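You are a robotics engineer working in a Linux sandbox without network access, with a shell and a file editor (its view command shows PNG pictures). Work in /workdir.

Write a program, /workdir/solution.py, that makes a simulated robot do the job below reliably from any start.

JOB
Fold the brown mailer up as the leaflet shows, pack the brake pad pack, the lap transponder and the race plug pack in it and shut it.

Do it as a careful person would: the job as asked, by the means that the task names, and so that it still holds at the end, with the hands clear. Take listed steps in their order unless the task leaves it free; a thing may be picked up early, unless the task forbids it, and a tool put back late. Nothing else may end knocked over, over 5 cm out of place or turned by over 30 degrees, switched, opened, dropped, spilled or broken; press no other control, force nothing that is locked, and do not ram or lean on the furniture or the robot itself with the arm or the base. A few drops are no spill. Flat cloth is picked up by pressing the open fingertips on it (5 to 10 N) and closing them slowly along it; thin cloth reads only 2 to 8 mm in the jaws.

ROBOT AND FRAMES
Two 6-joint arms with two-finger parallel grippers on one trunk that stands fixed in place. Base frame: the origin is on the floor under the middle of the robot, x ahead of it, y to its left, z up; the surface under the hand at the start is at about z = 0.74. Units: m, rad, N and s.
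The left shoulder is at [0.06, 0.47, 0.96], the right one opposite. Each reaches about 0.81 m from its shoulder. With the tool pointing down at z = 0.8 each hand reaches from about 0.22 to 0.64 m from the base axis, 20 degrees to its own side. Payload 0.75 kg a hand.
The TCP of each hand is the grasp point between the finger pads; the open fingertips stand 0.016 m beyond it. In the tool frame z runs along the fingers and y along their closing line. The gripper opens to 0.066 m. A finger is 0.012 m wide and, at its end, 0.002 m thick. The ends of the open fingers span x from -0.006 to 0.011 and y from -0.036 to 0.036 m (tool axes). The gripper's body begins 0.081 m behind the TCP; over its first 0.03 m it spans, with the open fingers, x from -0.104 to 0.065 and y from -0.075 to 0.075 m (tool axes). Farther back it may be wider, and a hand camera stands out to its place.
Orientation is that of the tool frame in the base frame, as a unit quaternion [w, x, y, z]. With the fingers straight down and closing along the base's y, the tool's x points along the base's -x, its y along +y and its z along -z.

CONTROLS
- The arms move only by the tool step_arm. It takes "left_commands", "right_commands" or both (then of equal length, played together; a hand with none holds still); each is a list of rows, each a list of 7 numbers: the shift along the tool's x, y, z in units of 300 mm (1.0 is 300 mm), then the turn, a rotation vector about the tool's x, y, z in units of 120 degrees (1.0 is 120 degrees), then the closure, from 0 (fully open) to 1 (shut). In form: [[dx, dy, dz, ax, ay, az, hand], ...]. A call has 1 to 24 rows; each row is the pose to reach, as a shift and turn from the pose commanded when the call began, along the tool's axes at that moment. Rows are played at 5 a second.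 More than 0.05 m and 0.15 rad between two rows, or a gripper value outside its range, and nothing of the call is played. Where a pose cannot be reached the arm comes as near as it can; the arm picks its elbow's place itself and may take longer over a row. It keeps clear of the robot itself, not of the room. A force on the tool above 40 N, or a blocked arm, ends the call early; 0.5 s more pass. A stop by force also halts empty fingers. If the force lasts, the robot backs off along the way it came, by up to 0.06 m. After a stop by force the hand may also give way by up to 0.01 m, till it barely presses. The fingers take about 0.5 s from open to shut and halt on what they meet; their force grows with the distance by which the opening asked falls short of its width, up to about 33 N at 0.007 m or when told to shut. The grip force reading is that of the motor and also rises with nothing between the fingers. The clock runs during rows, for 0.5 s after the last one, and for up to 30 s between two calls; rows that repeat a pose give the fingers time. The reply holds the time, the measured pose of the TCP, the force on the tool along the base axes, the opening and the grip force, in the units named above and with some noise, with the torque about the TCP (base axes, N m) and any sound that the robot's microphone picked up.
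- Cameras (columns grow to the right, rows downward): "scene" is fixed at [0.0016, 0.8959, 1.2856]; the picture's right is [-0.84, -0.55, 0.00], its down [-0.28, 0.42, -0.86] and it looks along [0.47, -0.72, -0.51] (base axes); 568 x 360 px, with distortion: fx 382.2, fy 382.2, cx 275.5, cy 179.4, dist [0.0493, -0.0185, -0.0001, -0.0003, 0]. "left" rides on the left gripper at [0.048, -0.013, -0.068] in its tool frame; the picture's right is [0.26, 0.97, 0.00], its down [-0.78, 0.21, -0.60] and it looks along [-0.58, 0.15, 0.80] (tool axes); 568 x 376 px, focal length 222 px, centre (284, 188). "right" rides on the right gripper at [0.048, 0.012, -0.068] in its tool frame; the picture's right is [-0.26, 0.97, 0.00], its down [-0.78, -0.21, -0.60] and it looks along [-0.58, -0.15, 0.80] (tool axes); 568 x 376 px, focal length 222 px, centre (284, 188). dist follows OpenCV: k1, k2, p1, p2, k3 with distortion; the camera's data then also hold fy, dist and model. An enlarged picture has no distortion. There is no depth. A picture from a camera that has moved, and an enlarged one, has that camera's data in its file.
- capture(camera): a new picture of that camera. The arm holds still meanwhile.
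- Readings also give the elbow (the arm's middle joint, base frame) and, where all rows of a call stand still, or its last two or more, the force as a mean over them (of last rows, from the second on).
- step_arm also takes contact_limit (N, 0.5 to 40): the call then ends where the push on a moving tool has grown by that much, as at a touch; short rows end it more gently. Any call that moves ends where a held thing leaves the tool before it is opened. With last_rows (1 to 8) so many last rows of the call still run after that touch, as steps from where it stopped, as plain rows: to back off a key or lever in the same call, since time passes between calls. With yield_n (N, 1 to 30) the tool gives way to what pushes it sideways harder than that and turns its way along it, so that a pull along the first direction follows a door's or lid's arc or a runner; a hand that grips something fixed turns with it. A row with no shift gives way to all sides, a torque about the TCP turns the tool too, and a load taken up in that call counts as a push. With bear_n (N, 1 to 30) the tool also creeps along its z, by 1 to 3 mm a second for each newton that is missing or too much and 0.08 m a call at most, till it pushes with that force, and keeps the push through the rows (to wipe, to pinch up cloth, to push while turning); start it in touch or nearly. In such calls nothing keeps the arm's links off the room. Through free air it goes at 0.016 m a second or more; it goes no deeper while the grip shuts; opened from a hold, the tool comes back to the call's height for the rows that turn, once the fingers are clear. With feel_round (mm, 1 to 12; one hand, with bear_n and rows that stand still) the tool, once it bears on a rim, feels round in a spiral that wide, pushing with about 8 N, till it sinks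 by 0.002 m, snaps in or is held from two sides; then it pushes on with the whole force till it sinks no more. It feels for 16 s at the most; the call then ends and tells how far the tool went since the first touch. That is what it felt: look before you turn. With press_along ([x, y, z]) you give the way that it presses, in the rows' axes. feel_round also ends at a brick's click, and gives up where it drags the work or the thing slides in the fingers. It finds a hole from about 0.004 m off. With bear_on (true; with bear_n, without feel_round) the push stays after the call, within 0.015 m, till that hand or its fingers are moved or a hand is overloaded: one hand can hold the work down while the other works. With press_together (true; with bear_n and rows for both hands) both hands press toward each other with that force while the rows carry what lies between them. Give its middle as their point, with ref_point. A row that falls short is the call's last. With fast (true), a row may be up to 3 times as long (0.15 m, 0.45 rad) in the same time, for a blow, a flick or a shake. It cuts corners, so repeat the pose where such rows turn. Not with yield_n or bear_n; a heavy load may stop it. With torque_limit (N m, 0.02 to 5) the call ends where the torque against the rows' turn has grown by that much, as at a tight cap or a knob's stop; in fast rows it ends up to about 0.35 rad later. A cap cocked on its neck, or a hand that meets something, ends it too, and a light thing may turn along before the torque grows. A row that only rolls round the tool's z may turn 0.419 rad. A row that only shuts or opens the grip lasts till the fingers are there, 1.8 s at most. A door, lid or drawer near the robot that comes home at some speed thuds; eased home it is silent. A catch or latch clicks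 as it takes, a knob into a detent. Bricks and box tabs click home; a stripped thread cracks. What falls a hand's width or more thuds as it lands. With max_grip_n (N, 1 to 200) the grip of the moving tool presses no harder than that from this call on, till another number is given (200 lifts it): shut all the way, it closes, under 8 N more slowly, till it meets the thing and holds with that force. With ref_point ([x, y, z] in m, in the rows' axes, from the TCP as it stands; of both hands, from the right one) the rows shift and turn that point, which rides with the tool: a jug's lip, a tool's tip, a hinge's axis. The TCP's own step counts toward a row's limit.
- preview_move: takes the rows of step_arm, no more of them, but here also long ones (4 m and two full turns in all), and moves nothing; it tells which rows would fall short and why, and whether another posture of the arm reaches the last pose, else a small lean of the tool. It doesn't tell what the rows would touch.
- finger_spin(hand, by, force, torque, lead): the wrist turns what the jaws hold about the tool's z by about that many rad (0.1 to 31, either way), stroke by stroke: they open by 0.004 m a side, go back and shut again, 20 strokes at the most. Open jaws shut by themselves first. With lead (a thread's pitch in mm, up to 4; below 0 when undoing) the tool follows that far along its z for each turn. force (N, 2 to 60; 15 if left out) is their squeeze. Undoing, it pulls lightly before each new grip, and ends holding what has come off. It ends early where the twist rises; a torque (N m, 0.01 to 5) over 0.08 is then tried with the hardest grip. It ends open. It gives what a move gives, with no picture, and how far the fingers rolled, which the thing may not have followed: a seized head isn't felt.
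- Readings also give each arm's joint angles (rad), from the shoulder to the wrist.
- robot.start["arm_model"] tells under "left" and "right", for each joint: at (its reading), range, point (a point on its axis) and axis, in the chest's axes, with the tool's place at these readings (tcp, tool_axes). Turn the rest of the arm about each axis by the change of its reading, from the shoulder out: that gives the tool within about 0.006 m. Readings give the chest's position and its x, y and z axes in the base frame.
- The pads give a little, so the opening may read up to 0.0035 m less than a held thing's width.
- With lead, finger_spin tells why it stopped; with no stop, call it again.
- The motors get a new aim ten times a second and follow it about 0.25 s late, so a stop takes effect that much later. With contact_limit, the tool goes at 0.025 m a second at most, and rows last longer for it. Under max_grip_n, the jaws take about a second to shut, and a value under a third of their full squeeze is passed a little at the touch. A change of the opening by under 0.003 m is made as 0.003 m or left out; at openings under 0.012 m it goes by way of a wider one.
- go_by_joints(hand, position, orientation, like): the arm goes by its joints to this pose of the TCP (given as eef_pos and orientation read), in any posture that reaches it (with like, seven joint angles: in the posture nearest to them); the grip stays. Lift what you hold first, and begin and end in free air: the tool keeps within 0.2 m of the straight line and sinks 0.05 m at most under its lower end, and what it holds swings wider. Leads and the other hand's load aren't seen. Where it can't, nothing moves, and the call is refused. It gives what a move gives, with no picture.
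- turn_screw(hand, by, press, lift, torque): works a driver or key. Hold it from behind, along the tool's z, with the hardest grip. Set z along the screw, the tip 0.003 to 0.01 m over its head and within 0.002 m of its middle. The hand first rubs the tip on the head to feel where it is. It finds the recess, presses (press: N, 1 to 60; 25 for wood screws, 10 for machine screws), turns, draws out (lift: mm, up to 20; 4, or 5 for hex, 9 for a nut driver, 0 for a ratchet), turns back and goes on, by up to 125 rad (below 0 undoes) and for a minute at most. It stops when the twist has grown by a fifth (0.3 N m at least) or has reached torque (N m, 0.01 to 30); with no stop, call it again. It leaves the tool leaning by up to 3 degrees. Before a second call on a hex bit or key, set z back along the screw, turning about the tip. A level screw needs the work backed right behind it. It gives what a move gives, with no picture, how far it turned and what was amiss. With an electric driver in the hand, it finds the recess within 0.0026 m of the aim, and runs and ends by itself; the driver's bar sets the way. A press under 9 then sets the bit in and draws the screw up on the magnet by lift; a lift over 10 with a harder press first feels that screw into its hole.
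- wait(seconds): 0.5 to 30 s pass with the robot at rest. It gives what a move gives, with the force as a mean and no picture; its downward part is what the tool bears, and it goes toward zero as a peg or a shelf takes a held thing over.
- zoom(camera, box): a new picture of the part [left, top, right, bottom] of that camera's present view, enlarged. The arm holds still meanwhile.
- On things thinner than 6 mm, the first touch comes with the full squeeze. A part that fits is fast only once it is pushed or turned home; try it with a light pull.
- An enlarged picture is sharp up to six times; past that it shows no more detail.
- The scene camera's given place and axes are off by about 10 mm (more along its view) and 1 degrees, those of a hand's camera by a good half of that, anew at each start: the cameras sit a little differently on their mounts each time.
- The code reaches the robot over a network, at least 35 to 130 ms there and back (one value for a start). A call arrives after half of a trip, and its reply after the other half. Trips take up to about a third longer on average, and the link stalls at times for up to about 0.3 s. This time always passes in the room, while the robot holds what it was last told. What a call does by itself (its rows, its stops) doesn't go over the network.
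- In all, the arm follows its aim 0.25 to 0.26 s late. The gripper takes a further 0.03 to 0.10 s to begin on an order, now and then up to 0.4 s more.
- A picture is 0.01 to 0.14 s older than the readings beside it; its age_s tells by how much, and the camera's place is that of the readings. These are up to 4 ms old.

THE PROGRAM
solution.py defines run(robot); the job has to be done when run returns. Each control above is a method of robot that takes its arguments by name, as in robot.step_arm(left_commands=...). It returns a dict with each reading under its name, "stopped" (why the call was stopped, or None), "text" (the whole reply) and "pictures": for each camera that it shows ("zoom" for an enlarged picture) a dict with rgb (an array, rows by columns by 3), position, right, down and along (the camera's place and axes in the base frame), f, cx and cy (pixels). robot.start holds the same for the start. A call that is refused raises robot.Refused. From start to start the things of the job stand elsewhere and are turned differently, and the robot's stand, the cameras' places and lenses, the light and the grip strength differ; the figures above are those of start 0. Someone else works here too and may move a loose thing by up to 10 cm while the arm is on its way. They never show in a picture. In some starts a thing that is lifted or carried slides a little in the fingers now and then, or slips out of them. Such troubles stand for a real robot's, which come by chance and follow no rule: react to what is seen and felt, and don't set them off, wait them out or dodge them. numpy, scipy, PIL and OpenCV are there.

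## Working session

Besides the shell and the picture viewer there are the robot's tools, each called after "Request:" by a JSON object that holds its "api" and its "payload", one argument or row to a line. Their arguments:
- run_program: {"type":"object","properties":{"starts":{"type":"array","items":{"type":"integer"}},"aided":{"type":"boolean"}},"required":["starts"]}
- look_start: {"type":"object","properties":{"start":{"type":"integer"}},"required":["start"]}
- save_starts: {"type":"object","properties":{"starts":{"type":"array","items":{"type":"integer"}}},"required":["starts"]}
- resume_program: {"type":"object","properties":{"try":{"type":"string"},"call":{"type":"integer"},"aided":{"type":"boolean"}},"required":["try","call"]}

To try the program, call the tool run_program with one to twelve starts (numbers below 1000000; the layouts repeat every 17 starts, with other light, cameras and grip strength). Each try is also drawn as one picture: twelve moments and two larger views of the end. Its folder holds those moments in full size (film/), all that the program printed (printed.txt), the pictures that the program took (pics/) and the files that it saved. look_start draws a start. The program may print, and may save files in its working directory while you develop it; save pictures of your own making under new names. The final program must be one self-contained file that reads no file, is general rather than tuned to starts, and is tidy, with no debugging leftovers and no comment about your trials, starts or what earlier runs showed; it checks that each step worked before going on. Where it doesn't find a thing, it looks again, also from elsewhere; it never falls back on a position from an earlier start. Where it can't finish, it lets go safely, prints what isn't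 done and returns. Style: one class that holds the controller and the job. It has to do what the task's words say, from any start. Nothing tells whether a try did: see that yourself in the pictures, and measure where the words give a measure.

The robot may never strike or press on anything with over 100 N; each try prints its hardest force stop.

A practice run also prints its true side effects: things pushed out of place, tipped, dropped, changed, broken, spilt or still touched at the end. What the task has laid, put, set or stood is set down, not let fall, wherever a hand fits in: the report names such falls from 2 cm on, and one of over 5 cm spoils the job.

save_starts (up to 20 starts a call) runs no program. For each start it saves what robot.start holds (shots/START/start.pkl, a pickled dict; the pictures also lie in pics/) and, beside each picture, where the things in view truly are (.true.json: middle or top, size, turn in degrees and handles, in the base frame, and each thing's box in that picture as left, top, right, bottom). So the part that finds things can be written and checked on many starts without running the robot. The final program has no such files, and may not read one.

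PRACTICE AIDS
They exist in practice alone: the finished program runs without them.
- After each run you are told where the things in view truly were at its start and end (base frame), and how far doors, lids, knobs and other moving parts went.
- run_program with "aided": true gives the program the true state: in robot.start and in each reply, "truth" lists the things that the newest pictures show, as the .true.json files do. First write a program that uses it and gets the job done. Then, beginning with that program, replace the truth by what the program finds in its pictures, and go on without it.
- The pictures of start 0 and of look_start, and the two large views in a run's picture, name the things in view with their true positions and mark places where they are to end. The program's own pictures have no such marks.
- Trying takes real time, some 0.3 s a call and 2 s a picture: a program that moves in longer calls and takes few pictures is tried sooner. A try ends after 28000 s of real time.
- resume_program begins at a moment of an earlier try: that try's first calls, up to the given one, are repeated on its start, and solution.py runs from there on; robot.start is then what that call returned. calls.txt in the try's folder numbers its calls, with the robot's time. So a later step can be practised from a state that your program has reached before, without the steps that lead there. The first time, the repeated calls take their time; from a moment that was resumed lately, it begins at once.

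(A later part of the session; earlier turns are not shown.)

```bash
cd /workdir && cp -r dev /tmp/dev_ctx10 && cat dev/p0_head.py && cat dev/p1_arm.py
```

```text
"""Folds a roll-end mailer from its flat blank, packs three things in it and shuts it.

Lengths are in metres and angles in degrees unless a name says otherwise. Places on the mailer are
given in millimetres in its own frame: u along the floor panel to the right, v towards the lid and
w up from the table.
"""
import re
from contextlib import suppress
from functools import cache, partial
from itertools import product

import cv2
import numpy as np
from scipy.ndimage import map_coordinates
from scipy.optimize import minimize
from scipy.spatial.transform import Rotation

HANDS = ("left", "right")
SIDE = {"left": -1, "right": 1}
OTHER = {"left": "right", "right": "left"}
WINGS = ("left wing", "right wing")
TABLE = 0.74
UP = np.array([0.0, 0, 1])
HOLD = 25.0
PARK = (195, -45, 170), (22, 8, 12)
ASIDE = (235, -10, 130)
LOADING = (290, -30, 100)
BENCH = np.array([0.375, 0.0, -np.pi / 2])
BOX_PLACE = np.array([0.368, 0.0, -np.pi / 2])
PLATFORM = 0.185, 0.845
CELL = 0.004
GRID = np.stack(np.meshgrid(np.arange(0.1, 0.96, CELL), np.arange(-0.72, 0.72, CELL), [TABLE], indexing="ij"), -1)[:, :, 0]
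TABLE_TINT = np.array([0.755, 1, 1.02])

# The part of the table that the blank and the hands sweep while folding, and where the blank can be pressed to slide it.
WORK_AREA = np.array([(a * u, v) for a in (-1, 1) for u, v in ((140, -125), (235, -100), (262, -35), (262, 35), (195, 200), (75, 275))]) / 1000
PRESS_POINTS = np.array([(a * u, v) for a in (-1, 1) for u, v in ((185, 0), (185, -28), (185, 28), (118, 0), (110, -80), (50, -88),
                                                                  (110, 80), (104, 175), (45, 245), (40, 0), (20, 80))]) / 1000
BLANK_MIDDLE = np.array([0, 0.079])

# Poses to look from, for the left hand: place, azimuth, tilt and roll.
WIDE_LOOKS = ((0.31, 0.36, 0.96, 0, 0, 0), (0.41, 0.35, 0.95, 5, 24, 0), (0.45, 0.14, 0.93, 25, 25, 0),
              (0.37, 0.17, 0.85, 90, 30, 0), (0.3, 0.12, 0.92, 50, 5, 0))
CLOSE_LOOKS = ((0.3, 0.12, 0.92, 50, 5, 0), (0.29, 0.12, 0.84, 20, 20, 0), (0.37, 0.12, 0.85, 90, 35, 90),
               (0.37, 0.17, 0.83, 90, 30, 0), (0.47, 0.15, 0.86, 100, 20, 0), (0.37, 0.15, 0.88, 60, 10, 70))
SEARCH_LOOKS = ((0.42, 0.33, 12), (0.3, 0.4, 0), (0.52, 0.3, 12), (0.5, 0.5, 12))

# How the ears are pushed: their side of the floor, the fingertip's heights and the tool's slants along the way.
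EAR_PUSH = {"front": (-1, (16, 14, 12), ((48, -10, -22), (32, 4, -53), (28, -13, -78))),
            "back": (1, (23, 15, 12), ((52, -14, 235), (45, 1, 265), (44, 20, 288)))}

# The things to pack: length, width and height.
BRAKE, TRANSPONDER, PLUG = "brake pad pack", "lap transponder", "race plug pack"
THINGS = {BRAKE: (0.075, 0.05, 0.017), TRANSPONDER: (0.058, 0.042, 0.018), PLUG: (0.085, 0.024, 0.022)}
# Where along the floor each thing goes, and how far the fingers slant towards the side wall to get it there.
LAYOUT = {BRAKE: (-41, -15), TRANSPONDER: (45, 15), PLUG: (4, 0)}

# The arm: shoulder places, links, joint ranges and how the soft joints behave.
SHOULDER = {"left": np.array([0.06, 0.47, 0.9599]), "right": np.array([0.06, -0.47, 0.9599])}
JOINT_SIGN = {"left": np.array([-1.0, 1, 1, -1, 1, -1]), "right": np.ones(6)}
UPPER_ARM, FOREARM, HAND = np.array([0.0595, 0, 0.3]), 0.3, 0.1997
JOINT_LOW = np.array([-3.02, -1.78, 0.1, -3.0, -1.78, -3.8])
JOINT_HIGH = np.array([3.02, 1.19, 3.07, 3.0, 2.16, 3.8])
ROLL_STOP = 3.02
ELBOW_UP = np.array([0, 0.3, 1.5, 0, 1.2, 0])
STIFFNESS = np.array([77.0, 300, 340, 65, 150, 20])
DEAD_BAND = np.array([0.0022, 0.0117, 0.0068, 0.0015, 0.004, 0.0015])
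SAG = np.array([0, 0.0026, 0.0026, 0.01, 0.008, 0])
TIP = np.array([0.003, 0, 0.016])
FULL_OPEN = 0.066
BODY = np.array([(x, y, z) for xs, half, zs in (((-24, 26), 75, (-81, -108)), ((-104,), 23, (-81, -125)),
                                                ((65,), 26, (-65, -90)), ((-20, 22), 65, (-60,)))
                 for x in xs for y in (-half, half) for z in zs]) / 1000 - TIP

# The hand cameras on their mounts, in the tool frame.
MOUNT = {
    "left": (np.array([0.04717, -0.01239, -0.06812]),
             np.array([[0.2564, -0.7755, -0.577], [0.9666, 0.2055, 0.1532], [0, -0.597, 0.8022]])),
    "right": (np.array([0.04877, 0.01252, -0.06889]),
              np.array([[-0.2564, -0.7755, -0.577], [0.9666, -0.2055, -0.1532], [0, -0.597, 0.8022]])),
}

# The right half of the blank: for each panel its parent, hinge point, hinge axis and outline.
CARD = 2.8
PANELS = {
    "floor": (None, (0, 0), (1, 0), [(-88.3, -54.1), (88.3, -54.1), (88.3, 54.1), (-88.3, 54.1)]),
    "front": ("floor", (0, -54.1), (-1, 0),
              [(-85, -112.8), (-10.6, -112.8), (-9.2, -107.4), (-5.3, -103.5), (0, -102.1), (5.3, -103.5),
               (9.2, -107.4), (10.6, -112.8), (85, -112.8), (85, -54.1), (-85, -54.1)]),
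    "back": ("floor", (0, 54.1), (1, 0), [(-85, 54.1), (85, 54.1), (85, 113), (-85, 113)]),
    "lid": ("back", (0, 113), (1, 0), [(-77.3, 113), (77.3, 113), (77.3, 217.3), (-77.3, 217.3)]),
    "tuck": ("lid", (0, 217.3), (1, 0),
             [(72.4, 217.3), (72.4, 250.5), (70.9, 258.2), (66.5, 264.7), (60, 269.1), (52.4, 270.6), (-52.4, 270.6),
              (-60, 269.1), (-66.5, 264.7), (-70.9, 258.2), (-72.4, 250.5), (-72.4, 217.3)]),
}
SIDE_PANELS = {
    "front ear": ("front", 85, [(85, -110.8), (109.5, -109.2), (134.5, -95), (134.5, -60.4), (131.4, -57.2), (85, -57.2)]),
    "back ear": ("back", 85, [(85, 57.2), (131.4, 57.2), (134.5, 60.4), (134.5, 95), (109.5, 109.2), (85, 110.8)]),
    "outer": ("floor", 88.3, [(88.3, -55.4), (147.4, -55.4), (147.4, 55.4), (88.3, 55.4)]),
    "top": ("outer", 147.4, [(147.4, -51.1), (154, -51.1), (154, 51.1), (147.4, 51.1)]),
    "inner": ("top", 154, [(154, -51.1), (210.5, -48.3), (210.5, 48.3), (154, 51.1)]),
    "wing": ("lid", 77.3, [(77.3, 115), (82, 115.7), (92.9, 120.1), (103, 127.6), (115.2, 141.3), (126.9, 159.6),
                           (126.9, 193.6), (77.3, 211)]),
}
for _side, _word in ((-1, "left "), (1, "right ")):
    for _name, (_parent, _u, _outline) in SIDE_PANELS.items():
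        PANELS[_word + _name] = (_word + _parent if _parent in SIDE_PANELS else _parent, (_side * _u, 0), (0, -_side),
                                 [(_side * u, v) for u, v in _outline][::_side])
SLOTS = [[(a * u, b * v) for u, v in ((79.2, 17), (79.2, 39.5), (83.8, 39.5), (83.8, 17))][::a * b]
         for a in (-1, 1) for b in (-1, 1)]


def rx(a):
    c, s = np.cos(a), np.sin(a)
    return np.array([[1.0, 0, 0], [0, c, -s], [0, s, c]])


def ry(a):
    c, s = np.cos(a), np.sin(a)
    return np.array([[c, 0, s], [0, 1.0, 0], [-s, 0, c]])


def rz(a):
    c, s = np.cos(a), np.sin(a)
    return np.array([[c, -s, 0], [s, c, 0], [0, 0, 1.0]])


def turn(vector):
    return cv2.Rodrigues(np.array(vector, float))[0]


def turn_vector(matrix):
    return Rotation.from_matrix(matrix).as_rotvec()


def unit(vector):
    vector = np.asarray(vector, float)
    return vector / np.linalg.norm(vector, axis=-1, keepdims=True)


def wrap(angle):
    return (angle + np.pi) % (2 * np.pi) - np.pi


def lean(towards, tilt, roll=0.0):
    """Tool axes with the fingers tilted from straight down towards an azimuth, then rolled."""
    return rz(np.radians(towards)) @ ry(np.radians(180 - tilt)) @ rz(np.radians(roll))


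def chain(hand, q):
    """The TCP, the tool axes and each joint's point and axis at these joint angles."""
    r0 = rz(q[0])
    r1 = r0 @ ry(q[1])
    r2 = r1 @ ry(q[2])
    r3 = r2 @ rz(q[3])
    r4 = r3 @ ry(q[4])
    axes = r4 @ rz(q[5])
    elbow = SHOULDER[hand] + r1 @ UPPER_ARM
    wrist = elbow + r2[:, 2] * FOREARM
    points = np.array([SHOULDER[hand], SHOULDER[hand], elbow, wrist, wrist, wrist])
    hinges = np.array([r0[:, 2], r0[:, 1], r0[:, 1], r2[:, 2], r3[:, 1], r4[:, 2]])
    return wrist + axes[:, 2] * HAND, axes, points, hinges


def weight_torque(hand, q):
    """The torque of the arm's own weight on each joint."""
    tcp, _, points, hinges = chain(hand, q)
    middles = [(points[1] + points[2]) / 2, (points[2] + points[3]) / 2, 0.55 * points[3] + 0.45 * tcp]
    torque = np.zeros(6)
    for middle, weight, joints in zip(middles, (7.8, 5.9, 7.8), (2, 3, 6)):
        arm = middle - points[:joints]
        torque[:joints] += weight * (arm[:, 0] * hinges[:joints, 1] - arm[:, 1] * hinges[:joints, 0])
    return torque


def solve_joints(hand, tcp, axes, near):
    """The joint angles nearest to `near` that reach this pose, or None."""
    w = tcp - axes[:, 2] * HAND - SHOULDER[hand]
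    reach, upper = np.hypot(w[0], w[1]), np.linalg.norm(UPPER_ARM)
    crank = np.arctan2(UPPER_ARM[0], UPPER_ARM[2])
    cosine = (reach ** 2 + w[2] ** 2 - upper ** 2 - FOREARM ** 2) / (2 * upper * FOREARM)
    if abs(cosine) > 0.995:
        return None
    bend = np.arccos(cosine)
    q0, q2 = np.arctan2(w[1], w[0]), bend + crank
    q1 = np.arctan2(reach, w[2]) - np.arctan2(FOREARM * np.sin(bend), upper + FOREARM * np.cos(bend)) - crank
    m = (rz(q0) @ ry(q1 + q2)).T @ axes
    q3, q4, q5 = np.arctan2(m[1, 2], m[0, 2]), np.arccos(np.clip(m[2, 2], -1, 1)), np.arctan2(m[2, 1], -m[2, 0])
    both = [near + wrap(np.array(q) - near) for q in ((q0, q1, q2, q3, q4, q5), (q0, q1, q2, q3 + np.pi, -q4, q5 + np.pi))]
    return min(both, key=lambda q: np.abs(q - near).sum())


def off_platform(tcp, axes):
    """The nearest pose at which the hand's body keeps out of the robot's own platform."""
    depths = np.add(PLATFORM, 0.003) - (tcp + (BODY + TIP) @ axes.T)[:, ::2]
    ahead, up = depths[(depths > 0).all(1)].max(0, initial=0)
    return tcp + ([ahead, 0, 0] if ahead < up else [0, 0, up]), axes


def panel_frames(angles, base="floor"):
    """For each panel the shift and turn from its place on the flat blank to its folded place, with `base` lying flat."""
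    frames = {"floor": (np.zeros(3), np.eye(3))}
    for name, (parent, point, axis, _) in PANELS.items():
        if parent:
            shift, axes = frames[parent]
            hinge, fold = np.array([*point, CARD / 2]), turn(np.array([*axis, 0]) * np.radians(angles[name]))
            frames[name] = (shift + axes @ (hinge - fold @ hinge), axes @ fold)
    origin, back = frames[base]
    return {name: ((shift - origin) @ back, back.T @ axes) for name, (shift, axes) in frames.items()}


@cache
def blank_map():
    """The number of the panel at each half millimetre of the flat blank; -1 beside it."""
    labels = np.full((1200, 1200), -1, np.int32)
    for number, panel in enumerate(PANELS.values()):
        cv2.fillPoly(labels, [np.int32(np.array(panel[3])[:, ::-1] * 2 + 600)], number)
    return labels


def panel_at(points):
    cells = np.clip(points[..., :2] * 2000 + 600, 0, 1199).astype(int)
    return blank_map()[cells[..., 0], cells[..., 1]]


@cache
def panel_rims(step):
    """Points round each panel and slot of the flat blank, the directions outwards there and the panels' numbers."""
    rows = []
    for number, outline in [*enumerate(panel[3] for panel in PANELS.values()), *((0, slot) for slot in SLOTS)]:
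        for a, b in zip(np.array(outline, float), np.roll(outline, -1, 0)):
            count, out = int(np.linalg.norm(b - a) / step + 0.3), unit([b[1] - a[1], a[0] - b[0]])
            rows += [(*(a + (b - a) * (k + 0.5) / count), CARD, *out, 0, number) for k in range(count)]
    rows = np.array([row for row in rows if not (abs(row[0]) > 210 and 15 < abs(row[1]) < 41)])
    return rows[:, :3] / 1000, rows[:, 3:6], rows[:, 6].astype(int)


def blank_edges(step=5.0):
    """Points along the cut edges of the flat blank's upper face and the directions out of the card there."""
    points, out, _ = panel_rims(step)
    slot = (np.abs(points[:, 0]) < 0.085) & (np.abs(points[:, 1]) < 0.04)
    cut = slot | (panel_at(points + 0.0025 * out) < 0)
    return points[cut], out[cut]


@cache
def card_edges():
    """The rims of both faces of each panel: points, directions outwards, panels, and creases (0 at a cut edge)."""
    points, out, owner = (np.concatenate([part, part]) for part in panel_rims(6.0))
    points[len(points) // 2:, 2] = 0
    beyond = panel_at(points + 0.001 * out)
    crease = np.maximum(owner, beyond) * (beyond >= 0) * (beyond != owner)
    return points + out * ((crease > 0) * (CARD / 2000 - points[:, 2]))[:, None], out, owner, crease


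def project(view, points):
    """Pixel places and depths of points in a picture."""
    d = (points - view["at"]) @ view["axes"]
    depth = d[..., 2]
    x, y = d[..., 0] / np.maximum(depth, 1e-3), d[..., 1] / np.maximum(depth, 1e-3)
    if "dist" in view:
        k1, k2, p1, p2, k3 = view["dist"][:5]
        r2 = np.minimum(x * x + y * y, 1.5)
        gain = 1 + r2 * (k1 + r2 * (k2 + r2 * k3))
        x, y = x * gain + 2 * p1 * x * y + p2 * (r2 + 2 * x * x), y * gain + p1 * (r2 + 2 * y * y) + 2 * p2 * x * y
    return np.stack([view["cx"] + view["f"] * x, view["cy"] + view.get("fy", view["f"]) * y], -1), depth


def paint(mask, view, points):
    """Marks the hull of those points that lie before the camera."""
    pixels, depth = project(view, points)
    if (depth > 0.002).any():
        cv2.fillConvexPoly(mask, cv2.convexHull(np.int32(np.clip(pixels[depth > 0.002], -20000, 20000))), 1)


def sample(image, pixels):
    """Interpolated values of an image; NaN outside it."""
    where = [pixels[..., 1] - 0.5, pixels[..., 0] - 0.5]
    if image.ndim == 2:
        return map_coordinates(image, where, order=1, cval=np.nan)
    return np.stack([map_coordinates(image[..., k], where, order=1, cval=np.nan) for k in range(image.shape[2])], -1)


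def unproject(view, pixel, height):
    """The point at this height that a pixel shows, without regard to distortion."""
    ray = view["axes"] @ [(pixel[0] - view["cx"]) / view["f"], (pixel[1] - view["cy"]) / view["f"], 1]
    return view["at"] + ray * (height - view["at"][2]) / min(ray[2], -1e-3)


def covered(row_sums, pixels):
    """The sum of an image within the hull of some pixels, from its running row sums, and that hull's area."""
    hull = cv2.convexHull(pixels.astype(np.float32))[:, 0].astype(float)
    sides = np.roll(hull, -1, 0) - hull
    rim = hull[:, None] + sides[:, None] * (np.arange(30)[:, None] + 0.5) / 30
    sums = map_coordinates(row_sums, [rim[..., 1] + 0.5, rim[..., 0]], order=1, mode="nearest")
    return sums.mean(1) @ sides[:, 1], rim[..., 0].mean(1) @ sides[:, 1]


def placed(place, points):
    """Points given in a frame that lies at (x, y, yaw) on the table, as x and y of the base frame."""
    return place[:2] + np.asarray(points)[..., :2] @ rz(place[2])[:2, :2].T


def room(distances, points):
    """A distance map's values at points of the table."""
    return map_coordinates(distances, ((np.reshape(points, (-1, 2)) - GRID[0, 0, :2]) / CELL).T, order=1)


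def corners(name, place):
    """The eight corners of a thing that lies at (x, y, yaw) on the table."""
    box = np.array([(a, b, c) for a in (-0.5, 0.5) for b in (-0.5, 0.5) for c in (0, 1)]) * THINGS[name]
    return np.c_[placed(place, box), TABLE + box[:, 2]]


def overlap(area, name, place):
    """How far a thing reaches into a convex area of the table."""
    return max(cv2.pointPolygonTest(area, (x, y), True) for x, y, _ in corners(name, place))


class Stuck(Exception):
    """A step did not work and cannot be made good."""


class Slipped(Exception):
    """A carried thing has left the fingers."""


class Packer:
    def __init__(self, robot):
        self.robot = robot
        self.reading = robot.start
        self.closure = {h: 0.0 for h in HANDS}
        self.error = {h: np.zeros(18) for h in HANDS}
        self.scene_error = np.zeros(6)
        arm = np.r_[0.006, 0.008, 0.008, 0.02, 0.035, 0.035, [0.004] * 3, [0.006] * 3, [0.008] * 3, 0.001, 0.001, 0.003]
        self.belief = np.zeros(45), np.diag(np.r_[1, 1, 1, arm, arm, [0.012] * 3, [0.015] * 3] ** -2.0)
        self.servo = {h: np.r_[DEAD_BAND, SAG] for h in HANDS}
        self.bearing = {h: None for h in HANDS}
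        self.servo_log = {h: [] for h in HANDS}
        self.aim = {h: self.likely_aim(h) for h in HANDS}
        self.goal = {h: self.tip(h) for h in HANDS}
        self.push = {h: None for h in HANDS}
        self.adrift = set()
        self.carried = None
        self.place = np.zeros(3)
        self.angles = {name: 0.0 for name in PANELS}
        self.base = "floor"
        self.locked = set()
        self.overview = None
        self.things = {}
        self.balance = {}
        self.sounds = []
        self.table_rim = self.table_room = self.leaflet_room = None

    # ---------------------------------------------------------------- the arms

    def joints(self, hand):
        """The joint angles as read, sharpened with the finer reading of the TCP."""
        q = np.array(self.reading[hand + "_joint angles"])[[0, 1, 3, 4, 5, 6]] * JOINT_SIGN[hand]
        tcp, _, points, hinges = chain(hand, q)
        jacobian = np.cross(hinges, tcp - points).T
        miss = np.array(self.reading[hand + "_eef_pos"]) - tcp
        return q + jacobian.T @ np.linalg.solve(jacobian @ jacobian.T + 0.02 * np.eye(3), miss)

    def true_tool(self, hand, q, error=None, torque=None):
        """Where the TCP and the tool axes really are when the joints read q."""
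        e = self.error[hand] if error is None else error
        bent = q + e[:6]
        bent[[1, 2, 4]] += e[15:18] * (weight_torque(hand, q) if torque is None else torque)[[1, 2, 4]]
        tcp, axes = chain(hand, bent)[:2]
        return tcp + e[6:9], axes

    def tip(self, hand):
        """The place between the fingertips and the tool axes, as they really are."""
        tcp, axes = self.true_tool(hand, self.joints(hand))
        return tcp + axes @ TIP, axes

    def likely_aim(self, hand):
        """The pose that must be commanded for the sagging arm to stand where it does."""
        q = self.joints(hand)
        return chain(hand, q - self.servo[hand][6:] * weight_torque(hand, q))[:2]

    def joints_for(self, hand, tip, axes, near):
        """The joint readings that put the fingertips at this pose, or None where they cannot."""
        e = self.error[hand]
        q = solve_joints(hand, tip - axes @ TIP - e[6:9], axes, near + e[:6])
        if q is None:
            return None
        q = q - e[:6]
        q[[1, 2, 4]] -= e[15:18] * weight_torque(hand, q)[[1, 2, 4]]
        if np.any((q < JOINT_LOW) | (q > JOINT_HIGH)):
            return None
        return np.r_[q[:5], np.clip(q[5], -ROLL_STOP, ROLL_STOP)]

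    def line(self, hand, tip=None, axes=None, gap=None, speed=0.14, push=None, start=None):
        """Rows (tip, axes, closure, push) along a straight line from the last goal or from `start`."""
        p0, r0, c0 = start[:3] if start else (*self.goal[hand], self.closure[hand])
        tip, axes = p0 if tip is None else np.asarray(tip, float), r0 if axes is None else axes
        closure = c0 if gap is None else float(np.clip(1 - gap / FULL_OPEN, 0, 1))
        swing = turn_vector(r0.T @ axes)
        count = int(np.ceil(max(np.linalg.norm(tip - p0) / (speed * 0.2), np.linalg.norm(swing) / 0.11, 1)))
        return [(p0 + (tip - p0) * s, r0 @ turn(swing * s), closure, push) for s in np.arange(1, count + 1) / count]

    def route(self, hand, stops):
        """Rows through several stops, each a dict of the arguments of `line`."""
        rows = []
        for stop in stops:
            rows += self.line(hand, start=rows[-1] if rows else None, **stop)
        return rows

    def commands(self, hand, rows):
        """The poses to command so that the soft joints follow these rows in spite of friction and sag."""
        band, sag = self.servo[hand][:6], self.servo[hand][6:]
        q, out = self.joints(hand), []
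        rest, lead = self.bearing[hand] or (q, np.zeros(6))
        for tip, axes, closure, push in rows:
            q = self.joints_for(hand, tip, axes, q)
            if q is None:
                raise Stuck("the %s arm cannot reach %s" % (hand, np.round(tip, 3)))
            moving = np.abs(q - rest) > 0.0006
            lead = np.where(moving, np.sign(q - rest), lead)
            rest = np.where(moving, q, rest)
            torque = weight_torque(hand, q)
            aim = q + lead * band - sag * torque
            if push is not None:
                tcp, _, points, hinges = chain(hand, q)
                aim += np.cross(hinges, tcp + axes @ TIP - points) @ push / STIFFNESS
            out.append((*off_platform(*chain(hand, aim)[:2]), closure, q, lead, torque))
        self.bearing[hand] = None if rows[-1][3] is None else (rest, lead)
        return out

    def play(self, free=False, squeeze=None, **paths):
        """Runs the rows of one hand or both. With `free` nothing is touched, and the servo model learns."""
        count = max(len(rows) for rows in paths.values())
        paths = {h: rows + rows[-1:] * (count - len(rows)) for h, rows in paths.items()}
        for _ in range(4):
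            plans = {h: self.commands(h, rows) for h, rows in paths.items()}
            steps, origins = self.steps(plans)
            for h, rows in paths.items():
                self.goal[h], self.closure[h], self.push[h] = rows[-1][:2], *rows[-1][2:]
            size = int(np.ceil(len(steps) / np.ceil(len(steps) / 24)))
            for first in range(0, len(steps), size):
                halt = self.send(steps[first:first + size], squeeze)
                if halt:
                    break
            else:
                for h in plans:
                    if free and h not in self.adrift:
                        self.learn_servo(h, plans[h])
                self.mind_load()
                return
            paths = self.after_halt({h: rows[origins[max(first + halt - 3, 0)]:] for h, rows in paths.items()})
        raise Stuck("a move was stopped again and again")

    def steps(self, plans):
        """Planned poses cut into steps that are short enough for the robot, and the row that each step belongs to."""
        steps, origins, before = [], [], {h: self.aim[h] for h in plans}
        for k, poses in enumerate(zip(*plans.values())):
            now = dict(zip(plans, poses))
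            swings = {h: turn_vector(before[h][1].T @ now[h][1]) for h in plans}
            parts = int(np.ceil(max(max(np.linalg.norm(now[h][0] - before[h][0]) / 0.046,
                                        np.linalg.norm(swings[h]) / 0.14, 1) for h in plans)))
            steps += [{h: (before[h][0] + (now[h][0] - before[h][0]) * s, before[h][1] @ turn(swings[h] * s), now[h][2])
                       for h in plans} for s in np.arange(1, parts + 1) / parts]
            origins += [k] * parts
            before = now
        return steps, origins

    def send(self, steps, squeeze=None):
        """Plays steps in one call; returns the number of the step at which it was stopped, or 0."""
        calls = {} if squeeze is None else {"max_grip_n": float(squeeze)}
        for h in steps[0]:
            tcp, axes = self.aim[h]
            calls[h + "_commands"] = [
                [*map(float, axes.T @ (s[h][0] - tcp) / 0.3), *map(float, turn_vector(axes.T @ s[h][1]) / np.radians(120)),
                 float(s[h][2])] for s in steps]
            self.aim[h] = steps[-1][h][:2]
        self.note(self.robot.step_arm(**calls))
        stopped, short = self.reading["stopped"], "out of reach" in self.reading["text"]
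        if not (stopped or short):
            return 0
        self.trouble(self.reading["text"])
        for h in HANDS:
            if h in steps[0] or h + " hand" in (stopped or ""):
                self.aim[h] = self.likely_aim(h)
                self.adrift.add(h)
        if short:
            raise Stuck("an arm fell short of its pose")
        row = re.search(r"row (\d+)", stopped + self.reading["text"])
        return min(int(row[1]), len(steps)) if row else len(steps)

    def after_halt(self, paths):
        """The rows with which to go on after a stop. A hand that pressed too hard starts again with less force."""
        stopped = self.reading["stopped"] + self.reading["text"]
        lost = "left the tool" in stopped
        self.mind_load()
        count = len(next(iter(paths.values())))
        paths = {h: paths.get(h) or [(*self.goal[h], self.closure[h], self.push[h])] * count for h in HANDS}
        for h in HANDS:
            tip, axes, closure, push = paths[h][0]
            if "(%s hand)" % h in stopped and not lost:
                if push is None or np.linalg.norm(push) < 10:
                    raise Stuck("the %s hand ran into something" % h)
                paths[h] = [(*row[:3], None if row[3] is None else 0.85 * row[3]) for row in paths[h]]
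            if h in self.adrift:
                self.jump(h, *self.tip(h))
            paths[h] = [(tip, axes, closure, None if push is None else s * push) for s in (0, 0.25, 0.5, 0.75)] + paths[h]
        return paths

    def note(self, reply):
        self.reading = reply
        self.sounds += str(reply.get("heard", "")).replace(",", " ").split()

    def wait(self, seconds):
        self.note(self.robot.wait(seconds=seconds))

    def learn_servo(self, hand, plan):
        """Fits each joint's dead band and sag to where free moves have come to rest."""
        q, lead, torque = plan[-1][3:]
        aim = solve_joints(hand, *self.aim[hand], q)
        if aim is None or len(plan) < 3:
            return
        steady = (lead * (q - plan[max(len(plan) - 5, 0)][3]) > 0.012) & (abs(q[4]) > 0.25)
        self.servo_log[hand].append((self.joints(hand) - aim, lead, torque, steady))
        miss, lead, torque, steady = (np.array(column) for column in zip(*self.servo_log[hand]))
        for j, noise in ((0, 0.002), (1, 0.0015), (2, 0.002), (4, 0.0035)):
            rows = np.c_[-lead[:, j], torque[:, j]][steady[:, j]] / noise
            prior = np.diag([1 / (0.25 * DEAD_BAND[j]), 1 / (0.3 * SAG[j] + 1e-9)])
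            wanted = np.r_[miss[steady[:, j], j] / noise, prior @ [DEAD_BAND[j], SAG[j]]]
            self.servo[hand][[j, 6 + j]] = np.linalg.lstsq(np.vstack([rows, prior]), wanted, rcond=None)[0]

    def move(self, hand, tip=None, axes=None, gap=None, speed=0.14, push=None, free=False):
        self.play(free=free, **{hand: self.line(hand, tip, axes, gap, speed, push)})

    def settle(self, hand, within=0.0008, tries=3):
        """Works the fingertips onto their goal in free air."""
        tip, axes = self.goal[hand]
        for _ in range(tries):
            if np.linalg.norm(self.tip(hand)[0] - tip) < within:
                break
            self.play(**{hand: [(tip, axes, self.closure[hand], None)] * 2})

    def grip(self, hand, gap, squeeze=None, rows=3):
        closure = float(np.clip(1 - gap / FULL_OPEN, 0, 1))
        self.closure[hand] = closure
        self.send([{hand: (*self.aim[hand], closure)}] * rows, squeeze)

    def jump(self, hand, tip, axes, near=None):
        """Goes to a pose by the joints, after which the commanded pose is known exactly."""
        q = self.joints_for(hand, np.asarray(tip, float), axes, self.joints(hand) if near is None else near)
        if q is None:
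            raise Stuck("the %s arm cannot reach %s" % (hand, np.round(tip, 3)))
        tcp, aimed = chain(hand, q - self.servo[hand][6:] * weight_torque(hand, q))[:2]
        x, y, z, w = map(float, Rotation.from_matrix(aimed).as_quat())
        self.note(self.robot.go_by_joints(hand=hand, position=list(map(float, tcp)), orientation=[w, x, y, z],
                                          like=list(map(float, np.insert(q * JOINT_SIGN[hand], 2, 0)))))
        self.aim[hand], self.goal[hand], self.bearing[hand] = (tcp, aimed), (np.asarray(tip, float), axes), None
        self.push[hand] = None
        self.adrift.discard(hand)
        if self.reading["stopped"]:
            self.trouble(self.reading["text"])
            self.aim[hand], self.goal[hand] = self.likely_aim(hand), self.tip(hand)
            self.adrift.add(hand)
        self.mind_load()
        if self.reading["stopped"] and "left the tool" not in self.reading["text"]:
            raise Stuck("the %s hand ran into something" % hand)

    def mind_load(self):
        if self.carried and ("left the tool" in self.reading["text"] or not self.holds(*self.carried)):
            raise Slipped()
```

```bash
cd /workdir && cat dev/p2_see.py dev/p3_a_observe.py
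```

```text
    # ---------------------------------------------------------------- the cameras

    def view_of(self, camera, picture):
        """A picture with all that is needed to place its camera."""
        view = {k: picture[k] for k in ("f", "fy", "cx", "cy", "dist") if k in picture}
        axes = Rotation.from_matrix(np.c_[picture["right"], picture["down"], picture["along"]]).as_matrix()
        image = cv2.GaussianBlur(picture["rgb"].astype(np.float32), (0, 0), 0.6)
        if camera not in self.balance:
            table = self.colours(image)[1]
            tint = np.median(image[table], 0) if table.sum() > 2000 else TABLE_TINT
            self.balance[camera] = np.float32(TABLE_TINT / tint * tint[1])
        view.update(camera=camera, given=(np.array(picture["position"]), axes), image=image * self.balance[camera])
        if camera in HANDS:
            tool = axes @ Rotation.from_matrix(MOUNT[camera][1]).as_matrix().T
            read = view["given"][0] - tool @ MOUNT[camera][0], tool
            q = solve_joints(camera, *read, self.joints(camera))
            view.update(q=q, torque=weight_torque(camera, q), read=read, gap=self.reading[camera + "_gripper_width"])
        return self.posed(view)

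    def posed(self, view, error=None):
        """Sets the camera's corrected place and axes in a view."""
        camera, (at, axes) = view["camera"], view["given"]
        if camera == "scene":
            e = self.scene_error if error is None else error
            view.update(at=at + e[:3], axes=turn(e[3:]) @ axes)
            return view
        e = self.error[camera] if error is None else error
        tcp, tool = self.true_tool(camera, view["q"], e, view["torque"])
        read_tcp, read_tool = view["read"]
        view.update(at=tcp + tool @ (read_tool.T @ (at - read_tcp) + e[9:12]),
                    axes=tool @ turn(e[12:15]) @ read_tool.T @ axes, tool=(tcp, tool))
        return view

    def look(self, camera, box=None):
        if box is None:
            reply = self.robot.capture(camera=camera)
        else:
            reply = self.robot.zoom(camera=camera, box=[int(b) for b in box])
        self.seen = reply; self.replies = self.__dict__.get("replies", [])[-2:] + [reply]
        return self.view_of(camera, reply["pictures"][camera if box is None else "zoom"])

    @staticmethod
    def colours(image):
        """Masks of card colour and of table colour."""
        r, g, b = np.moveaxis(np.nan_to_num(image) + 1.0, -1, 0)
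        card = (r > 1.17 * b) & (r > 0.99 * g) & (r < 1.5 * g) & (r < 2.6 * b) & (r > 55)
        table = (g > 1.12 * r) & (b > 1.03 * r) & (b < 1.35 * g) & (g > 35)
        return card, table

    # ---------------------------------------------------------------- the mailer's frame

    def frame(self, place=None):
        x, y, yaw = self.place if place is None else place
        return np.array([x, y, TABLE]), rz(yaw)

    def at(self, u, v, w):
        """A place on the mailer in the base frame."""
        origin, axes = self.frame()
        return origin + axes @ np.array([u, v, w], float) / 1000

    def local(self, point):
        origin, axes = self.frame()
        return (point - origin) @ axes * 1000

    # ---------------------------------------------------------------- finding the flat blank

    def find_blank(self, views):
        """Matches the blank's shape against the card and table colours seen on the table top."""
        cell = 0.005
        xs, ys = np.arange(-0.2, 1.1, cell), np.arange(-0.8, 0.8, cell)
        grid = np.stack([*np.meshgrid(xs, ys, indexing="ij"), np.full((len(xs), len(ys)), TABLE)], -1)
        evidence = np.zeros(grid.shape[:2], np.float32)
        for view in views:
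            pixels, depth = project(view, grid)
            card, table = self.colours(sample(view["image"], pixels))
            evidence += (card * 1.0 - table) * (depth > 0.05)
        evidence = np.clip(evidence, -1, 1)
        best = (-np.inf, None)
        for yaw in np.radians(np.arange(0, 360, 3)):
            shape = np.zeros((125, 125), np.uint8)
            for _, _, _, outline in PANELS.values():
                corners = np.array(outline) @ rz(yaw)[:2, :2].T / (1000 * cell) + 62
                cv2.fillPoly(shape, [np.round(corners[:, ::-1] * 16).astype(np.int32)], 1, shift=4)
            template = 2.0 * shape - cv2.dilate(shape, np.ones((11, 11), np.uint8))
            score = cv2.matchTemplate(evidence, template.astype(np.float32), cv2.TM_CCORR) / np.abs(template).sum()
            i, j = np.unravel_index(score.argmax(), score.shape)
            if score[i, j] > best[0]:
                best = (score[i, j], np.array([xs[i + 62], ys[j + 62], wrap(yaw)]))
        return best

    def finger_mask(self, view, margin=0.003, hands=None):
        """Where fingers lie in a picture: the camera's own, or those of the hands that took these other pictures."""
        mask = np.zeros(view["image"].shape[:2], np.uint8)
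        for hand in hands or [view][:view["camera"] in HANDS]:
            tcp, tool = hand["tool"]
            for side in (-1, 1):
                finger = np.array([(x + np.sign(x) * margin, side * (hand["gap"] / 2 + y + d * margin), z)
                                   for z, xs, ys in ((0.016 + margin, (-0.003, 0.008), (0, 0.002)),
                                                     (-0.035, (-0.02, 0.022), (0.005, 0.026)),
                                                     (-0.06, (-0.025, 0.028), (0.007, 0.028)))
                                   for x in xs for y, d in zip(ys, (-1, 1))])
                paint(mask, view, tcp + finger @ tool.T)
        return mask > 0

    def scan(self, view, points, normals, reach):
        """Image profiles across model edges: the offsets along them, their pixels and colours, and their directions."""
        pixels, depth = project(view, points)
        along = project(view, points + 1e-4 * normals[1])[0] - pixels
        across = unit(np.c_[along[:, 1], -along[:, 0]] + 1e-12)
        scale = ((project(view, points + 1e-4 * normals[0])[0] - pixels) * across).sum(1) / 1e-4
        across *= np.sign(scale)[:, None]
        width = np.clip(reach * view["f"] / np.maximum(depth, 0.02), 1.5, 45)
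        span = np.ceil(np.percentile(width[depth > 0.02], 90) if (depth > 0.02).any() else 2)
        offsets = np.arange(-span - 3, span + 3.1, 0.5)
        profile = sample(view["image"], pixels[:, None] + offsets[None, :, None] * across[:, None])
        return offsets, pixels, profile, across, width, (depth > 0.02) & (np.abs(scale) * depth / view["f"] > 0.2)

    @staticmethod
    def peaks(strength, offsets, width):
        """The offset of the strongest edge in each profile, to a part of a pixel, and its strength."""
        strength = np.nan_to_num(strength)
        rows = np.arange(len(strength))
        best = np.clip((strength * (np.abs(offsets) <= width[:, None])).argmax(1), 1, len(offsets) - 2)
        a, b, c = strength[rows, best - 1], strength[rows, best], strength[rows, best + 1]
        shift = np.clip(0.5 * (a - c) / np.minimum(a - 2 * b + c, -1e-6), -1, 1)
        return offsets[best] + 0.5 * shift, np.where((b >= a) & (b >= c), b, 0)

    def match_blank(self, view, edges, reach):
        """Finds the flat blank's edges near where the model puts them."""
        origin, axes = self.frame()
        out = edges[1] @ axes.T
        offsets, pixels, profile, across, width, usable = self.scan(
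            view, origin + edges[0] @ axes.T, (out, np.cross([0, 0, 1], out)), reach)
        red = profile[..., 0]
        card = self.colours(profile[:, 1:-11])[0] & ~self.colours(profile[:, 9:-3])[0] | \
            self.colours(profile[:, 1:-11])[0] & (red[:, 9:-3] < 0.7 * red[:, 1:-11])
        shift, strength = self.peaks(card * (red[:, 5:-7] - red[:, 7:-5]) / (red[:, 1:-11] + 10), offsets[6:-6], width)
        found = pixels + across * shift[:, None]
        usable &= (strength > 0.06) & ~(sample(self.finger_mask(view).astype(np.float32), found) != 0)
        return np.flatnonzero(usable), found[usable], across[usable]

    def finger_edges(self, gap):
        """Points on the fingertips' outlines in the tool frame, with the directions along them and out of them."""
        points, along, out = [], [], []
        for side in (-1, 1):
            near, far = np.array([0.008, gap / 2 - 0.0001, 0.016]), np.array([-0.002, gap / 2 - 0.0001, 0.016])
            for a, d, away in ((near + [0.0004, 0.0028, -0.002], [0.0051, 0.0116, -0.026], [1, 0.3, 0.3]),
                               (far + [-0.0007, 0.0002, -0.002], [-0.0099, 0.0028, -0.028], [0, -1, 0]),
                               (near - [0.0015, 0, 0], [-0.007, 0, 0], [0, -1, 0.3])):
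                for s in np.linspace(0, 1, 10):
                    points.append((a + s * np.array(d)) * [1, side, 1])
                    along.append(unit(d) * [1, side, 1])
                    out.append(unit(away) * [1, side, 1])
        return np.array(points), np.array(along), np.array(out)

    def match_fingers(self, view, reach):
        tcp, tool = view["tool"]
        points, along, out = self.finger_edges(view["gap"])
        offsets, pixels, profile, across, width, usable = self.scan(
            view, tcp + points @ tool.T, (out @ tool.T, along @ tool.T), reach)
        light = profile[..., 1]
        dark = light[:, :-12] < 0.62 * light[:, 12:]
        shift, strength = self.peaks(dark * (light[:, 7:-5] - light[:, 5:-7]), offsets[6:-6], width)
        usable &= strength > 6
        return points[usable], (pixels + across * shift[:, None])[usable], across[usable]

    def find_mount(self, view):
        """A first estimate of the hand camera's shift on its mount, from where its open fingers appear."""
        hand = view["camera"]
        light = np.log(view["image"][..., 1] + 12)
        tcp, tool = view["tool"]
        points, along, out = self.finger_edges(view["gap"])
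        world = tcp + points @ tool.T
        pixels = project(view, world)[0]
        tangent = project(view, world + 1e-4 * along @ tool.T)[0] - pixels
        across = unit(np.c_[tangent[:, 1], -tangent[:, 0]])
        across *= np.sign(((project(view, world + 1e-4 * out @ tool.T)[0] - pixels) * across).sum(1))[:, None]
        best = np.zeros(3)
        for step, count, width in ((0.0015, 11, 3.0), (0.0005, 4, 1.5)):
            steps = np.arange(-count, count + 1) * step
            shifts = best + np.stack(np.meshgrid(steps, steps, steps), -1).reshape(-1, 3)
            pixels = project(view, world[None] - (shifts @ tool.T)[:, None])[0]
            width *= view["f"] / 222
            contrast = np.nan_to_num(sample(light, pixels + width * across) - sample(light, pixels - width * across))
            best = shifts[np.clip(contrast, -0.5, 0.7).sum(1).argmax()]
        self.error[hand][9:12] += best

    def calibrate(self, views, finger_views=(), reaches=(0.016, 0.01, 0.006, 0.003, 0.002), keep=False):
        """Fits the blank's place and the errors of the arms and cameras to the edges in the pictures."""
        edges = blank_edges()
        mean, information = self.belief
        part = {"left": slice(3, 21), "right": slice(21, 39), "scene": slice(39, 45)}
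        x = np.r_[self.place, self.error["left"], self.error["right"], self.scene_error]
        for reach in reaches:
            matches = [(v, False, self.match_blank(self.posed(v), edges, reach)) for v in views]
            matches += [(v, True, self.match_fingers(self.posed(v), min(reach / 4, 0.002))) for v in finger_views]

            def miss(values, view, fingers, match):
                self.posed(view, values[part[view["camera"]]])
                origin, axes = view["tool"] if fingers else self.frame(values[:3])
                points = origin + (match[0] if fingers else edges[0][match[0]]) @ axes.T
                return ((project(view, points)[0] - match[1]) * match[2]).sum(1)

            for _ in range(4):
                normal, gradient = information.copy(), information @ (x - mean)
                for view, fingers, match in matches:
                    if len(match[0]) < 8:
                        continue
                    free = np.r_[0:3, part[view["camera"]]]
                    r = miss(x, view, fingers, match)
                    slope = np.array([miss(x + 1e-5 * np.eye(45)[k], view, fingers, match) - r for k in free]).T / 1e-5
                    noise = max(0.5, reach * 250)
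                    weight = 1 / (1 + (r / noise) ** 2) / (noise ** 2 * max(len(r) / 25, 1))
                    normal[np.ix_(free, free)] += slope.T @ (slope * weight[:, None])
                    gradient[free] += slope.T @ (r * weight)
                x = x - np.linalg.solve(normal, gradient)
            self.place, self.scene_error = x[:3].copy(), x[39:].copy()
            self.error = {h: x[part[h]].copy() for h in HANDS}
        if keep:
            # The errors change with posture, so a later fit relies on this one only in part.
            learnt = normal - normal[:, :3] @ np.linalg.solve(normal[:3, :3], normal[:3])
            self.belief = x, 0.75 * information + 0.25 * learnt
        self.goal = {h: self.tip(h) for h in HANDS}
        return [(len(m[0]), float(np.median(np.abs(miss(x, v, f, m)))) if len(m[0]) else np.inf) for v, f, m in matches]

    # ---------------------------------------------------------------- seeing how far the mailer is folded

    def evidence(self, view, views):
        """Adds maps to a view: where the robot hides the mailer, where card and background are, and edges by direction."""
        hands = [other for other in views if other["camera"] in HANDS]
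        hidden = np.uint8(self.finger_mask(view, 0.002, hands))
        for hand in hands:
            if hand["camera"] != view["camera"]:
                tcp, tool = hand["tool"]
                for part in np.split(BODY + TIP, [8, 12, 16]):
                    paint(hidden, view, tcp + np.vstack([part, part * [0.2, 0.5, 0] - 0.11 * UP]) @ tool.T)
                joints = [*chain(hand["camera"], hand["q"])[2][1:4], tcp - 0.13 * tool[:, 2]]
                for a, b in zip(joints, joints[1:]):
                    paint(hidden, view, np.vstack([p + 0.055 * s * np.eye(3) for p in np.linspace(a, b, 9) for s in (-1, 1)]))
        image, free = view["image"], hidden == 0
        card, table = self.colours(image)
        bright = ~card & (image.min(-1) > 110)
        tone = np.log(image + 20) @ np.float32([[1, 1.5], [0, 0], [0, -1.5]])
        dy, dx = np.gradient(cv2.GaussianBlur(tone, (0, 0), 0.8), axis=(0, 1))
        near = cv2.dilate(np.uint8(card), np.ones((7, 7), np.uint8)) * free
        slopes = np.array([np.linalg.norm(dx * np.cos(a) + dy * np.sin(a), axis=-1) for a in np.float32(np.arange(8) * np.pi / 8)])
        edges = np.clip(slopes / 0.03 - 0.4, 0, 1) * (slopes > 0.88 * slopes.max(0)) * near
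        view.update(hidden=~free, tone=tone, card=np.float32(card),
                    region=cv2.resize(np.float32(card * 1.0 - (table | bright)) * free, None, fx=0.5, fy=0.5, interpolation=cv2.INTER_AREA),
                    edges=np.array([cv2.GaussianBlur(cv2.dilate(e, np.ones((4, 4), np.uint8)), (0, 0), 1.5) for e in edges]))

    def state(self):
        return np.r_[self.place, list(self.angles.values())]

    def folded(self, state):
        """Each panel's origin and axes, and the points and directions of all edges, for a place and crease angles."""
        origin, axes = self.frame(state[:3])
        shifts, turns = map(np.array, zip(*panel_frames(dict(zip(PANELS, state[3:])), self.base).values()))
        shifts, turns = origin + shifts @ axes.T / 1000, axes @ turns
        points, out, owner, _ = card_edges()
        along = out[:, [1, 0, 2]] * [-1, 1, 0]
        return shifts, turns, shifts[owner] + np.einsum("nij,nj->ni", turns[owner], points), np.einsum("nij,nj->ni", turns[owner], along)

    def in_sight(self, view, state, model):
        """The edge points that a camera sees: their numbers, their pixels and the pixel steps of a millimetre along them."""
        shifts, turns, points, along = model
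        flat, out, owner, crease = card_edges()
        eyes = np.einsum("kji,kj->ki", turns, view["at"] - shifts)
        ray = eyes[owner] - flat
        face = ray[:, 2] * (flat[:, 2] - CARD / 2000) > 0
        pixels, depth = project(view, points)
        seen = np.flatnonzero(np.where(crease > 0, face & (np.abs(state[3 + crease]) > 30), face | ((ray * out).sum(1) > 0))
                              & (depth > 0.03) & np.all((pixels > 3) & (pixels < np.array(view["card"].shape[::-1]) - 3), 1))
        seen = seen[~view["hidden"][tuple(pixels[seen, ::-1].astype(int).T)]]
        rays = (points[seen] - view["at"]) @ turns
        share = (CARD / 2000 - eyes[:, 2:]) / (rays[..., 2] + 1e-12)
        panel = np.arange(len(PANELS))[:, None]
        behind = (share > 0) & (share < 1) & (panel != owner[seen]) & (panel_at(eyes[:, None] + share[..., None] * rays) == panel)
        seen = seen[~behind.any(0)]
        return seen, pixels[seen], project(view, points[seen] + 0.001 * along[seen])[0] - pixels[seen]

    def outline(self, view, model):
        """The mailer's silhouette at half the picture's size."""
        flat, _, owner, _ = card_edges()
        pixels, depth = project(view, model[2])
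        mask, pixels = np.zeros(view["region"].shape, np.uint8), np.int32(np.clip(pixels, -4000, 4000) * 2 - 2)
        for panel in np.unique(owner[depth > 0.012]):
            cv2.fillConvexPoly(mask, cv2.convexHull(pixels[(owner == panel) & (depth > 0.012)]), 1, shift=2)
        return mask

    def agreement(self, views, state):
        """How well the mailer in this state explains the card colour and the edges in the pictures."""
        model, total = self.folded(state), 0.0
        for view in views:
            _, pixels, steps = self.in_sight(view, state, model)
            way = np.round(np.arctan2(-steps[:, 0], steps[:, 1]) * 8 / np.pi).astype(int) % 8
            support = view["edges"][(way, *pixels[:, ::-1].astype(int).T)]
            total += 12 * (support - 0.35) @ np.minimum(np.hypot(*steps.T), 2) + (view["region"] * self.outline(view, model)).sum()
        return total

    def refine(self, views, state, expected, spread):
        """Fits the state to the nearest edges; returns it, its uncertainty and the share of the edges that were found."""
        size = len(state)
        prior = np.diag(np.r_[spread, [0.0007] * 3 * len(views)] ** -2.0)
        x, mean = (np.r_[s, np.zeros(3 * len(views))] for s in (state, expected))
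        for reach in (0.005, 0.004, 0.003, 0.002, 0.002):
            model = self.folded(x[:size])
            moved = [self.folded(x[:size] + step)[2] for step in 1e-3 * np.diag(spread)]
            normal, gradient, found = prior.copy(), prior @ (x - mean), []
            for k, view in enumerate(views):
                free = np.r_[:size, size + 3 * k:size + 3 * k + 3]
                view = dict(view, at=view["at"] + x[free[-3:]])
                seen, pixels, steps = self.in_sight(view, x, model)
                across, scale = unit(steps[:, ::-1] * [1, -1] + 1e-12), view["f"] / project(view, model[2][seen])[1]
                offsets = np.arange(-24, 24.1, 0.5)
                line = pixels[:, None] + offsets[:, None] * across[:, None]
                tone = np.mean([sample(view["tone"], line + s * steps[:, None]) for s in (-2, 0, 2)], 0)
                card = sample(view["card"], line)
                strength = np.linalg.norm(tone[:, 8:-4] - tone[:, 4:-8], axis=-1) * (card[:, :-12] + card[:, 12:] > 0.5)
                width = np.clip(reach * scale, 2, 20)
                shift, strength = self.peaks(np.sqrt(strength) * np.exp(-0.3 * (offsets[6:-6] / width[:, None]) ** 2), offsets[6:-6], width)
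                points = np.array([m[seen] for m in moved] + [model[2][seen] - 1e-5 * e for e in np.eye(3)])
                slope = ((project(view, points)[0] - pixels) * across).sum(-1).T / np.r_[1e-3 * spread, [1e-5] * 3]
                noise = 0.5 + 0.0005 * scale
                weight = np.clip(strength / 0.2 - 1, 0, 1) / (1 + (2.5 * shift / width) ** 2) / (5 * noise ** 2)
                normal[np.ix_(free, free)] += slope.T @ (slope * weight[:, None])
                gradient[free] -= slope.T @ (shift * weight)
                found += list(strength > 0.22)
            x = x - np.linalg.solve(normal, gradient)
        return x[:size], np.sqrt(np.diag(np.linalg.inv(normal)))[:size], np.sum(found) / max(len(found), 60)

    def fit_mailer(self, views, creases, far=False):
        """Searches round the expected state, widely in these creases, for the state that the pictures show."""
        expected = self.state()
        wide = [3 + list(PANELS).index(name) for name in creases]
        spread = np.r_[0.02, 0.02, 0.15, [0.2 if name in self.locked else 5 for name in PANELS]]
        spread[wide] = 25
        searches = [(k, step * spread[k], 5) for step in ((1.2, 0.6, 0.3, 0.15) if far else (0.15,)) for k in range(3)]
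        searches += [(k, 4, 20) for k in wide] + [(k, 0.08 * spread[k], 3) for k in range(3)] + [(k, 1.5, 3) for k in wide]
        state = expected.copy()
        for k, step, count in searches:
            trials = state + np.outer(np.arange(-count, count + 1) * step, np.eye(len(state))[k])
            state = max((t for t in trials if k < 3 or -40 < t[k] < 170),
                        key=lambda t: self.agreement(views, t) - 40 * abs(t[k] - expected[k]) / spread[k])
        return self.refine(views, state, expected, spread)

    def observe(self, *creases):
        """Finds where the mailer lies and how its creases stand; the named ones may be far from what is expected."""
        for half in (0.17, 0.3, 0.22):
            pixel, depth = project(self.posed(self.overview), self.at(0, 20, 70))
            size = np.array([1.58, 1]) * half * self.overview["f"] / depth
            box = np.clip([pixel - size, pixel + size], 0, self.overview["image"].shape[1::-1])
            views = [self.look(hand) for hand in HANDS] + [self.look("scene", box.ravel())]
            for view in views:
                self.evidence(view, views)
            state, doubt, found = max((self.fit_mailer(views, creases, far) for far in (False, True)),
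                                      key=lambda fit: self.agreement(views, fit[0]))
            self.report(creases, views, state, doubt, found)
            if found > 0.6:
                self.place, self.angles = state[:3], dict(zip(PANELS, state[3:]))
                return views
            creases = [name for name in list(PANELS)[1:] if name not in self.locked]
        raise Stuck("the mailer does not look as it should")
```

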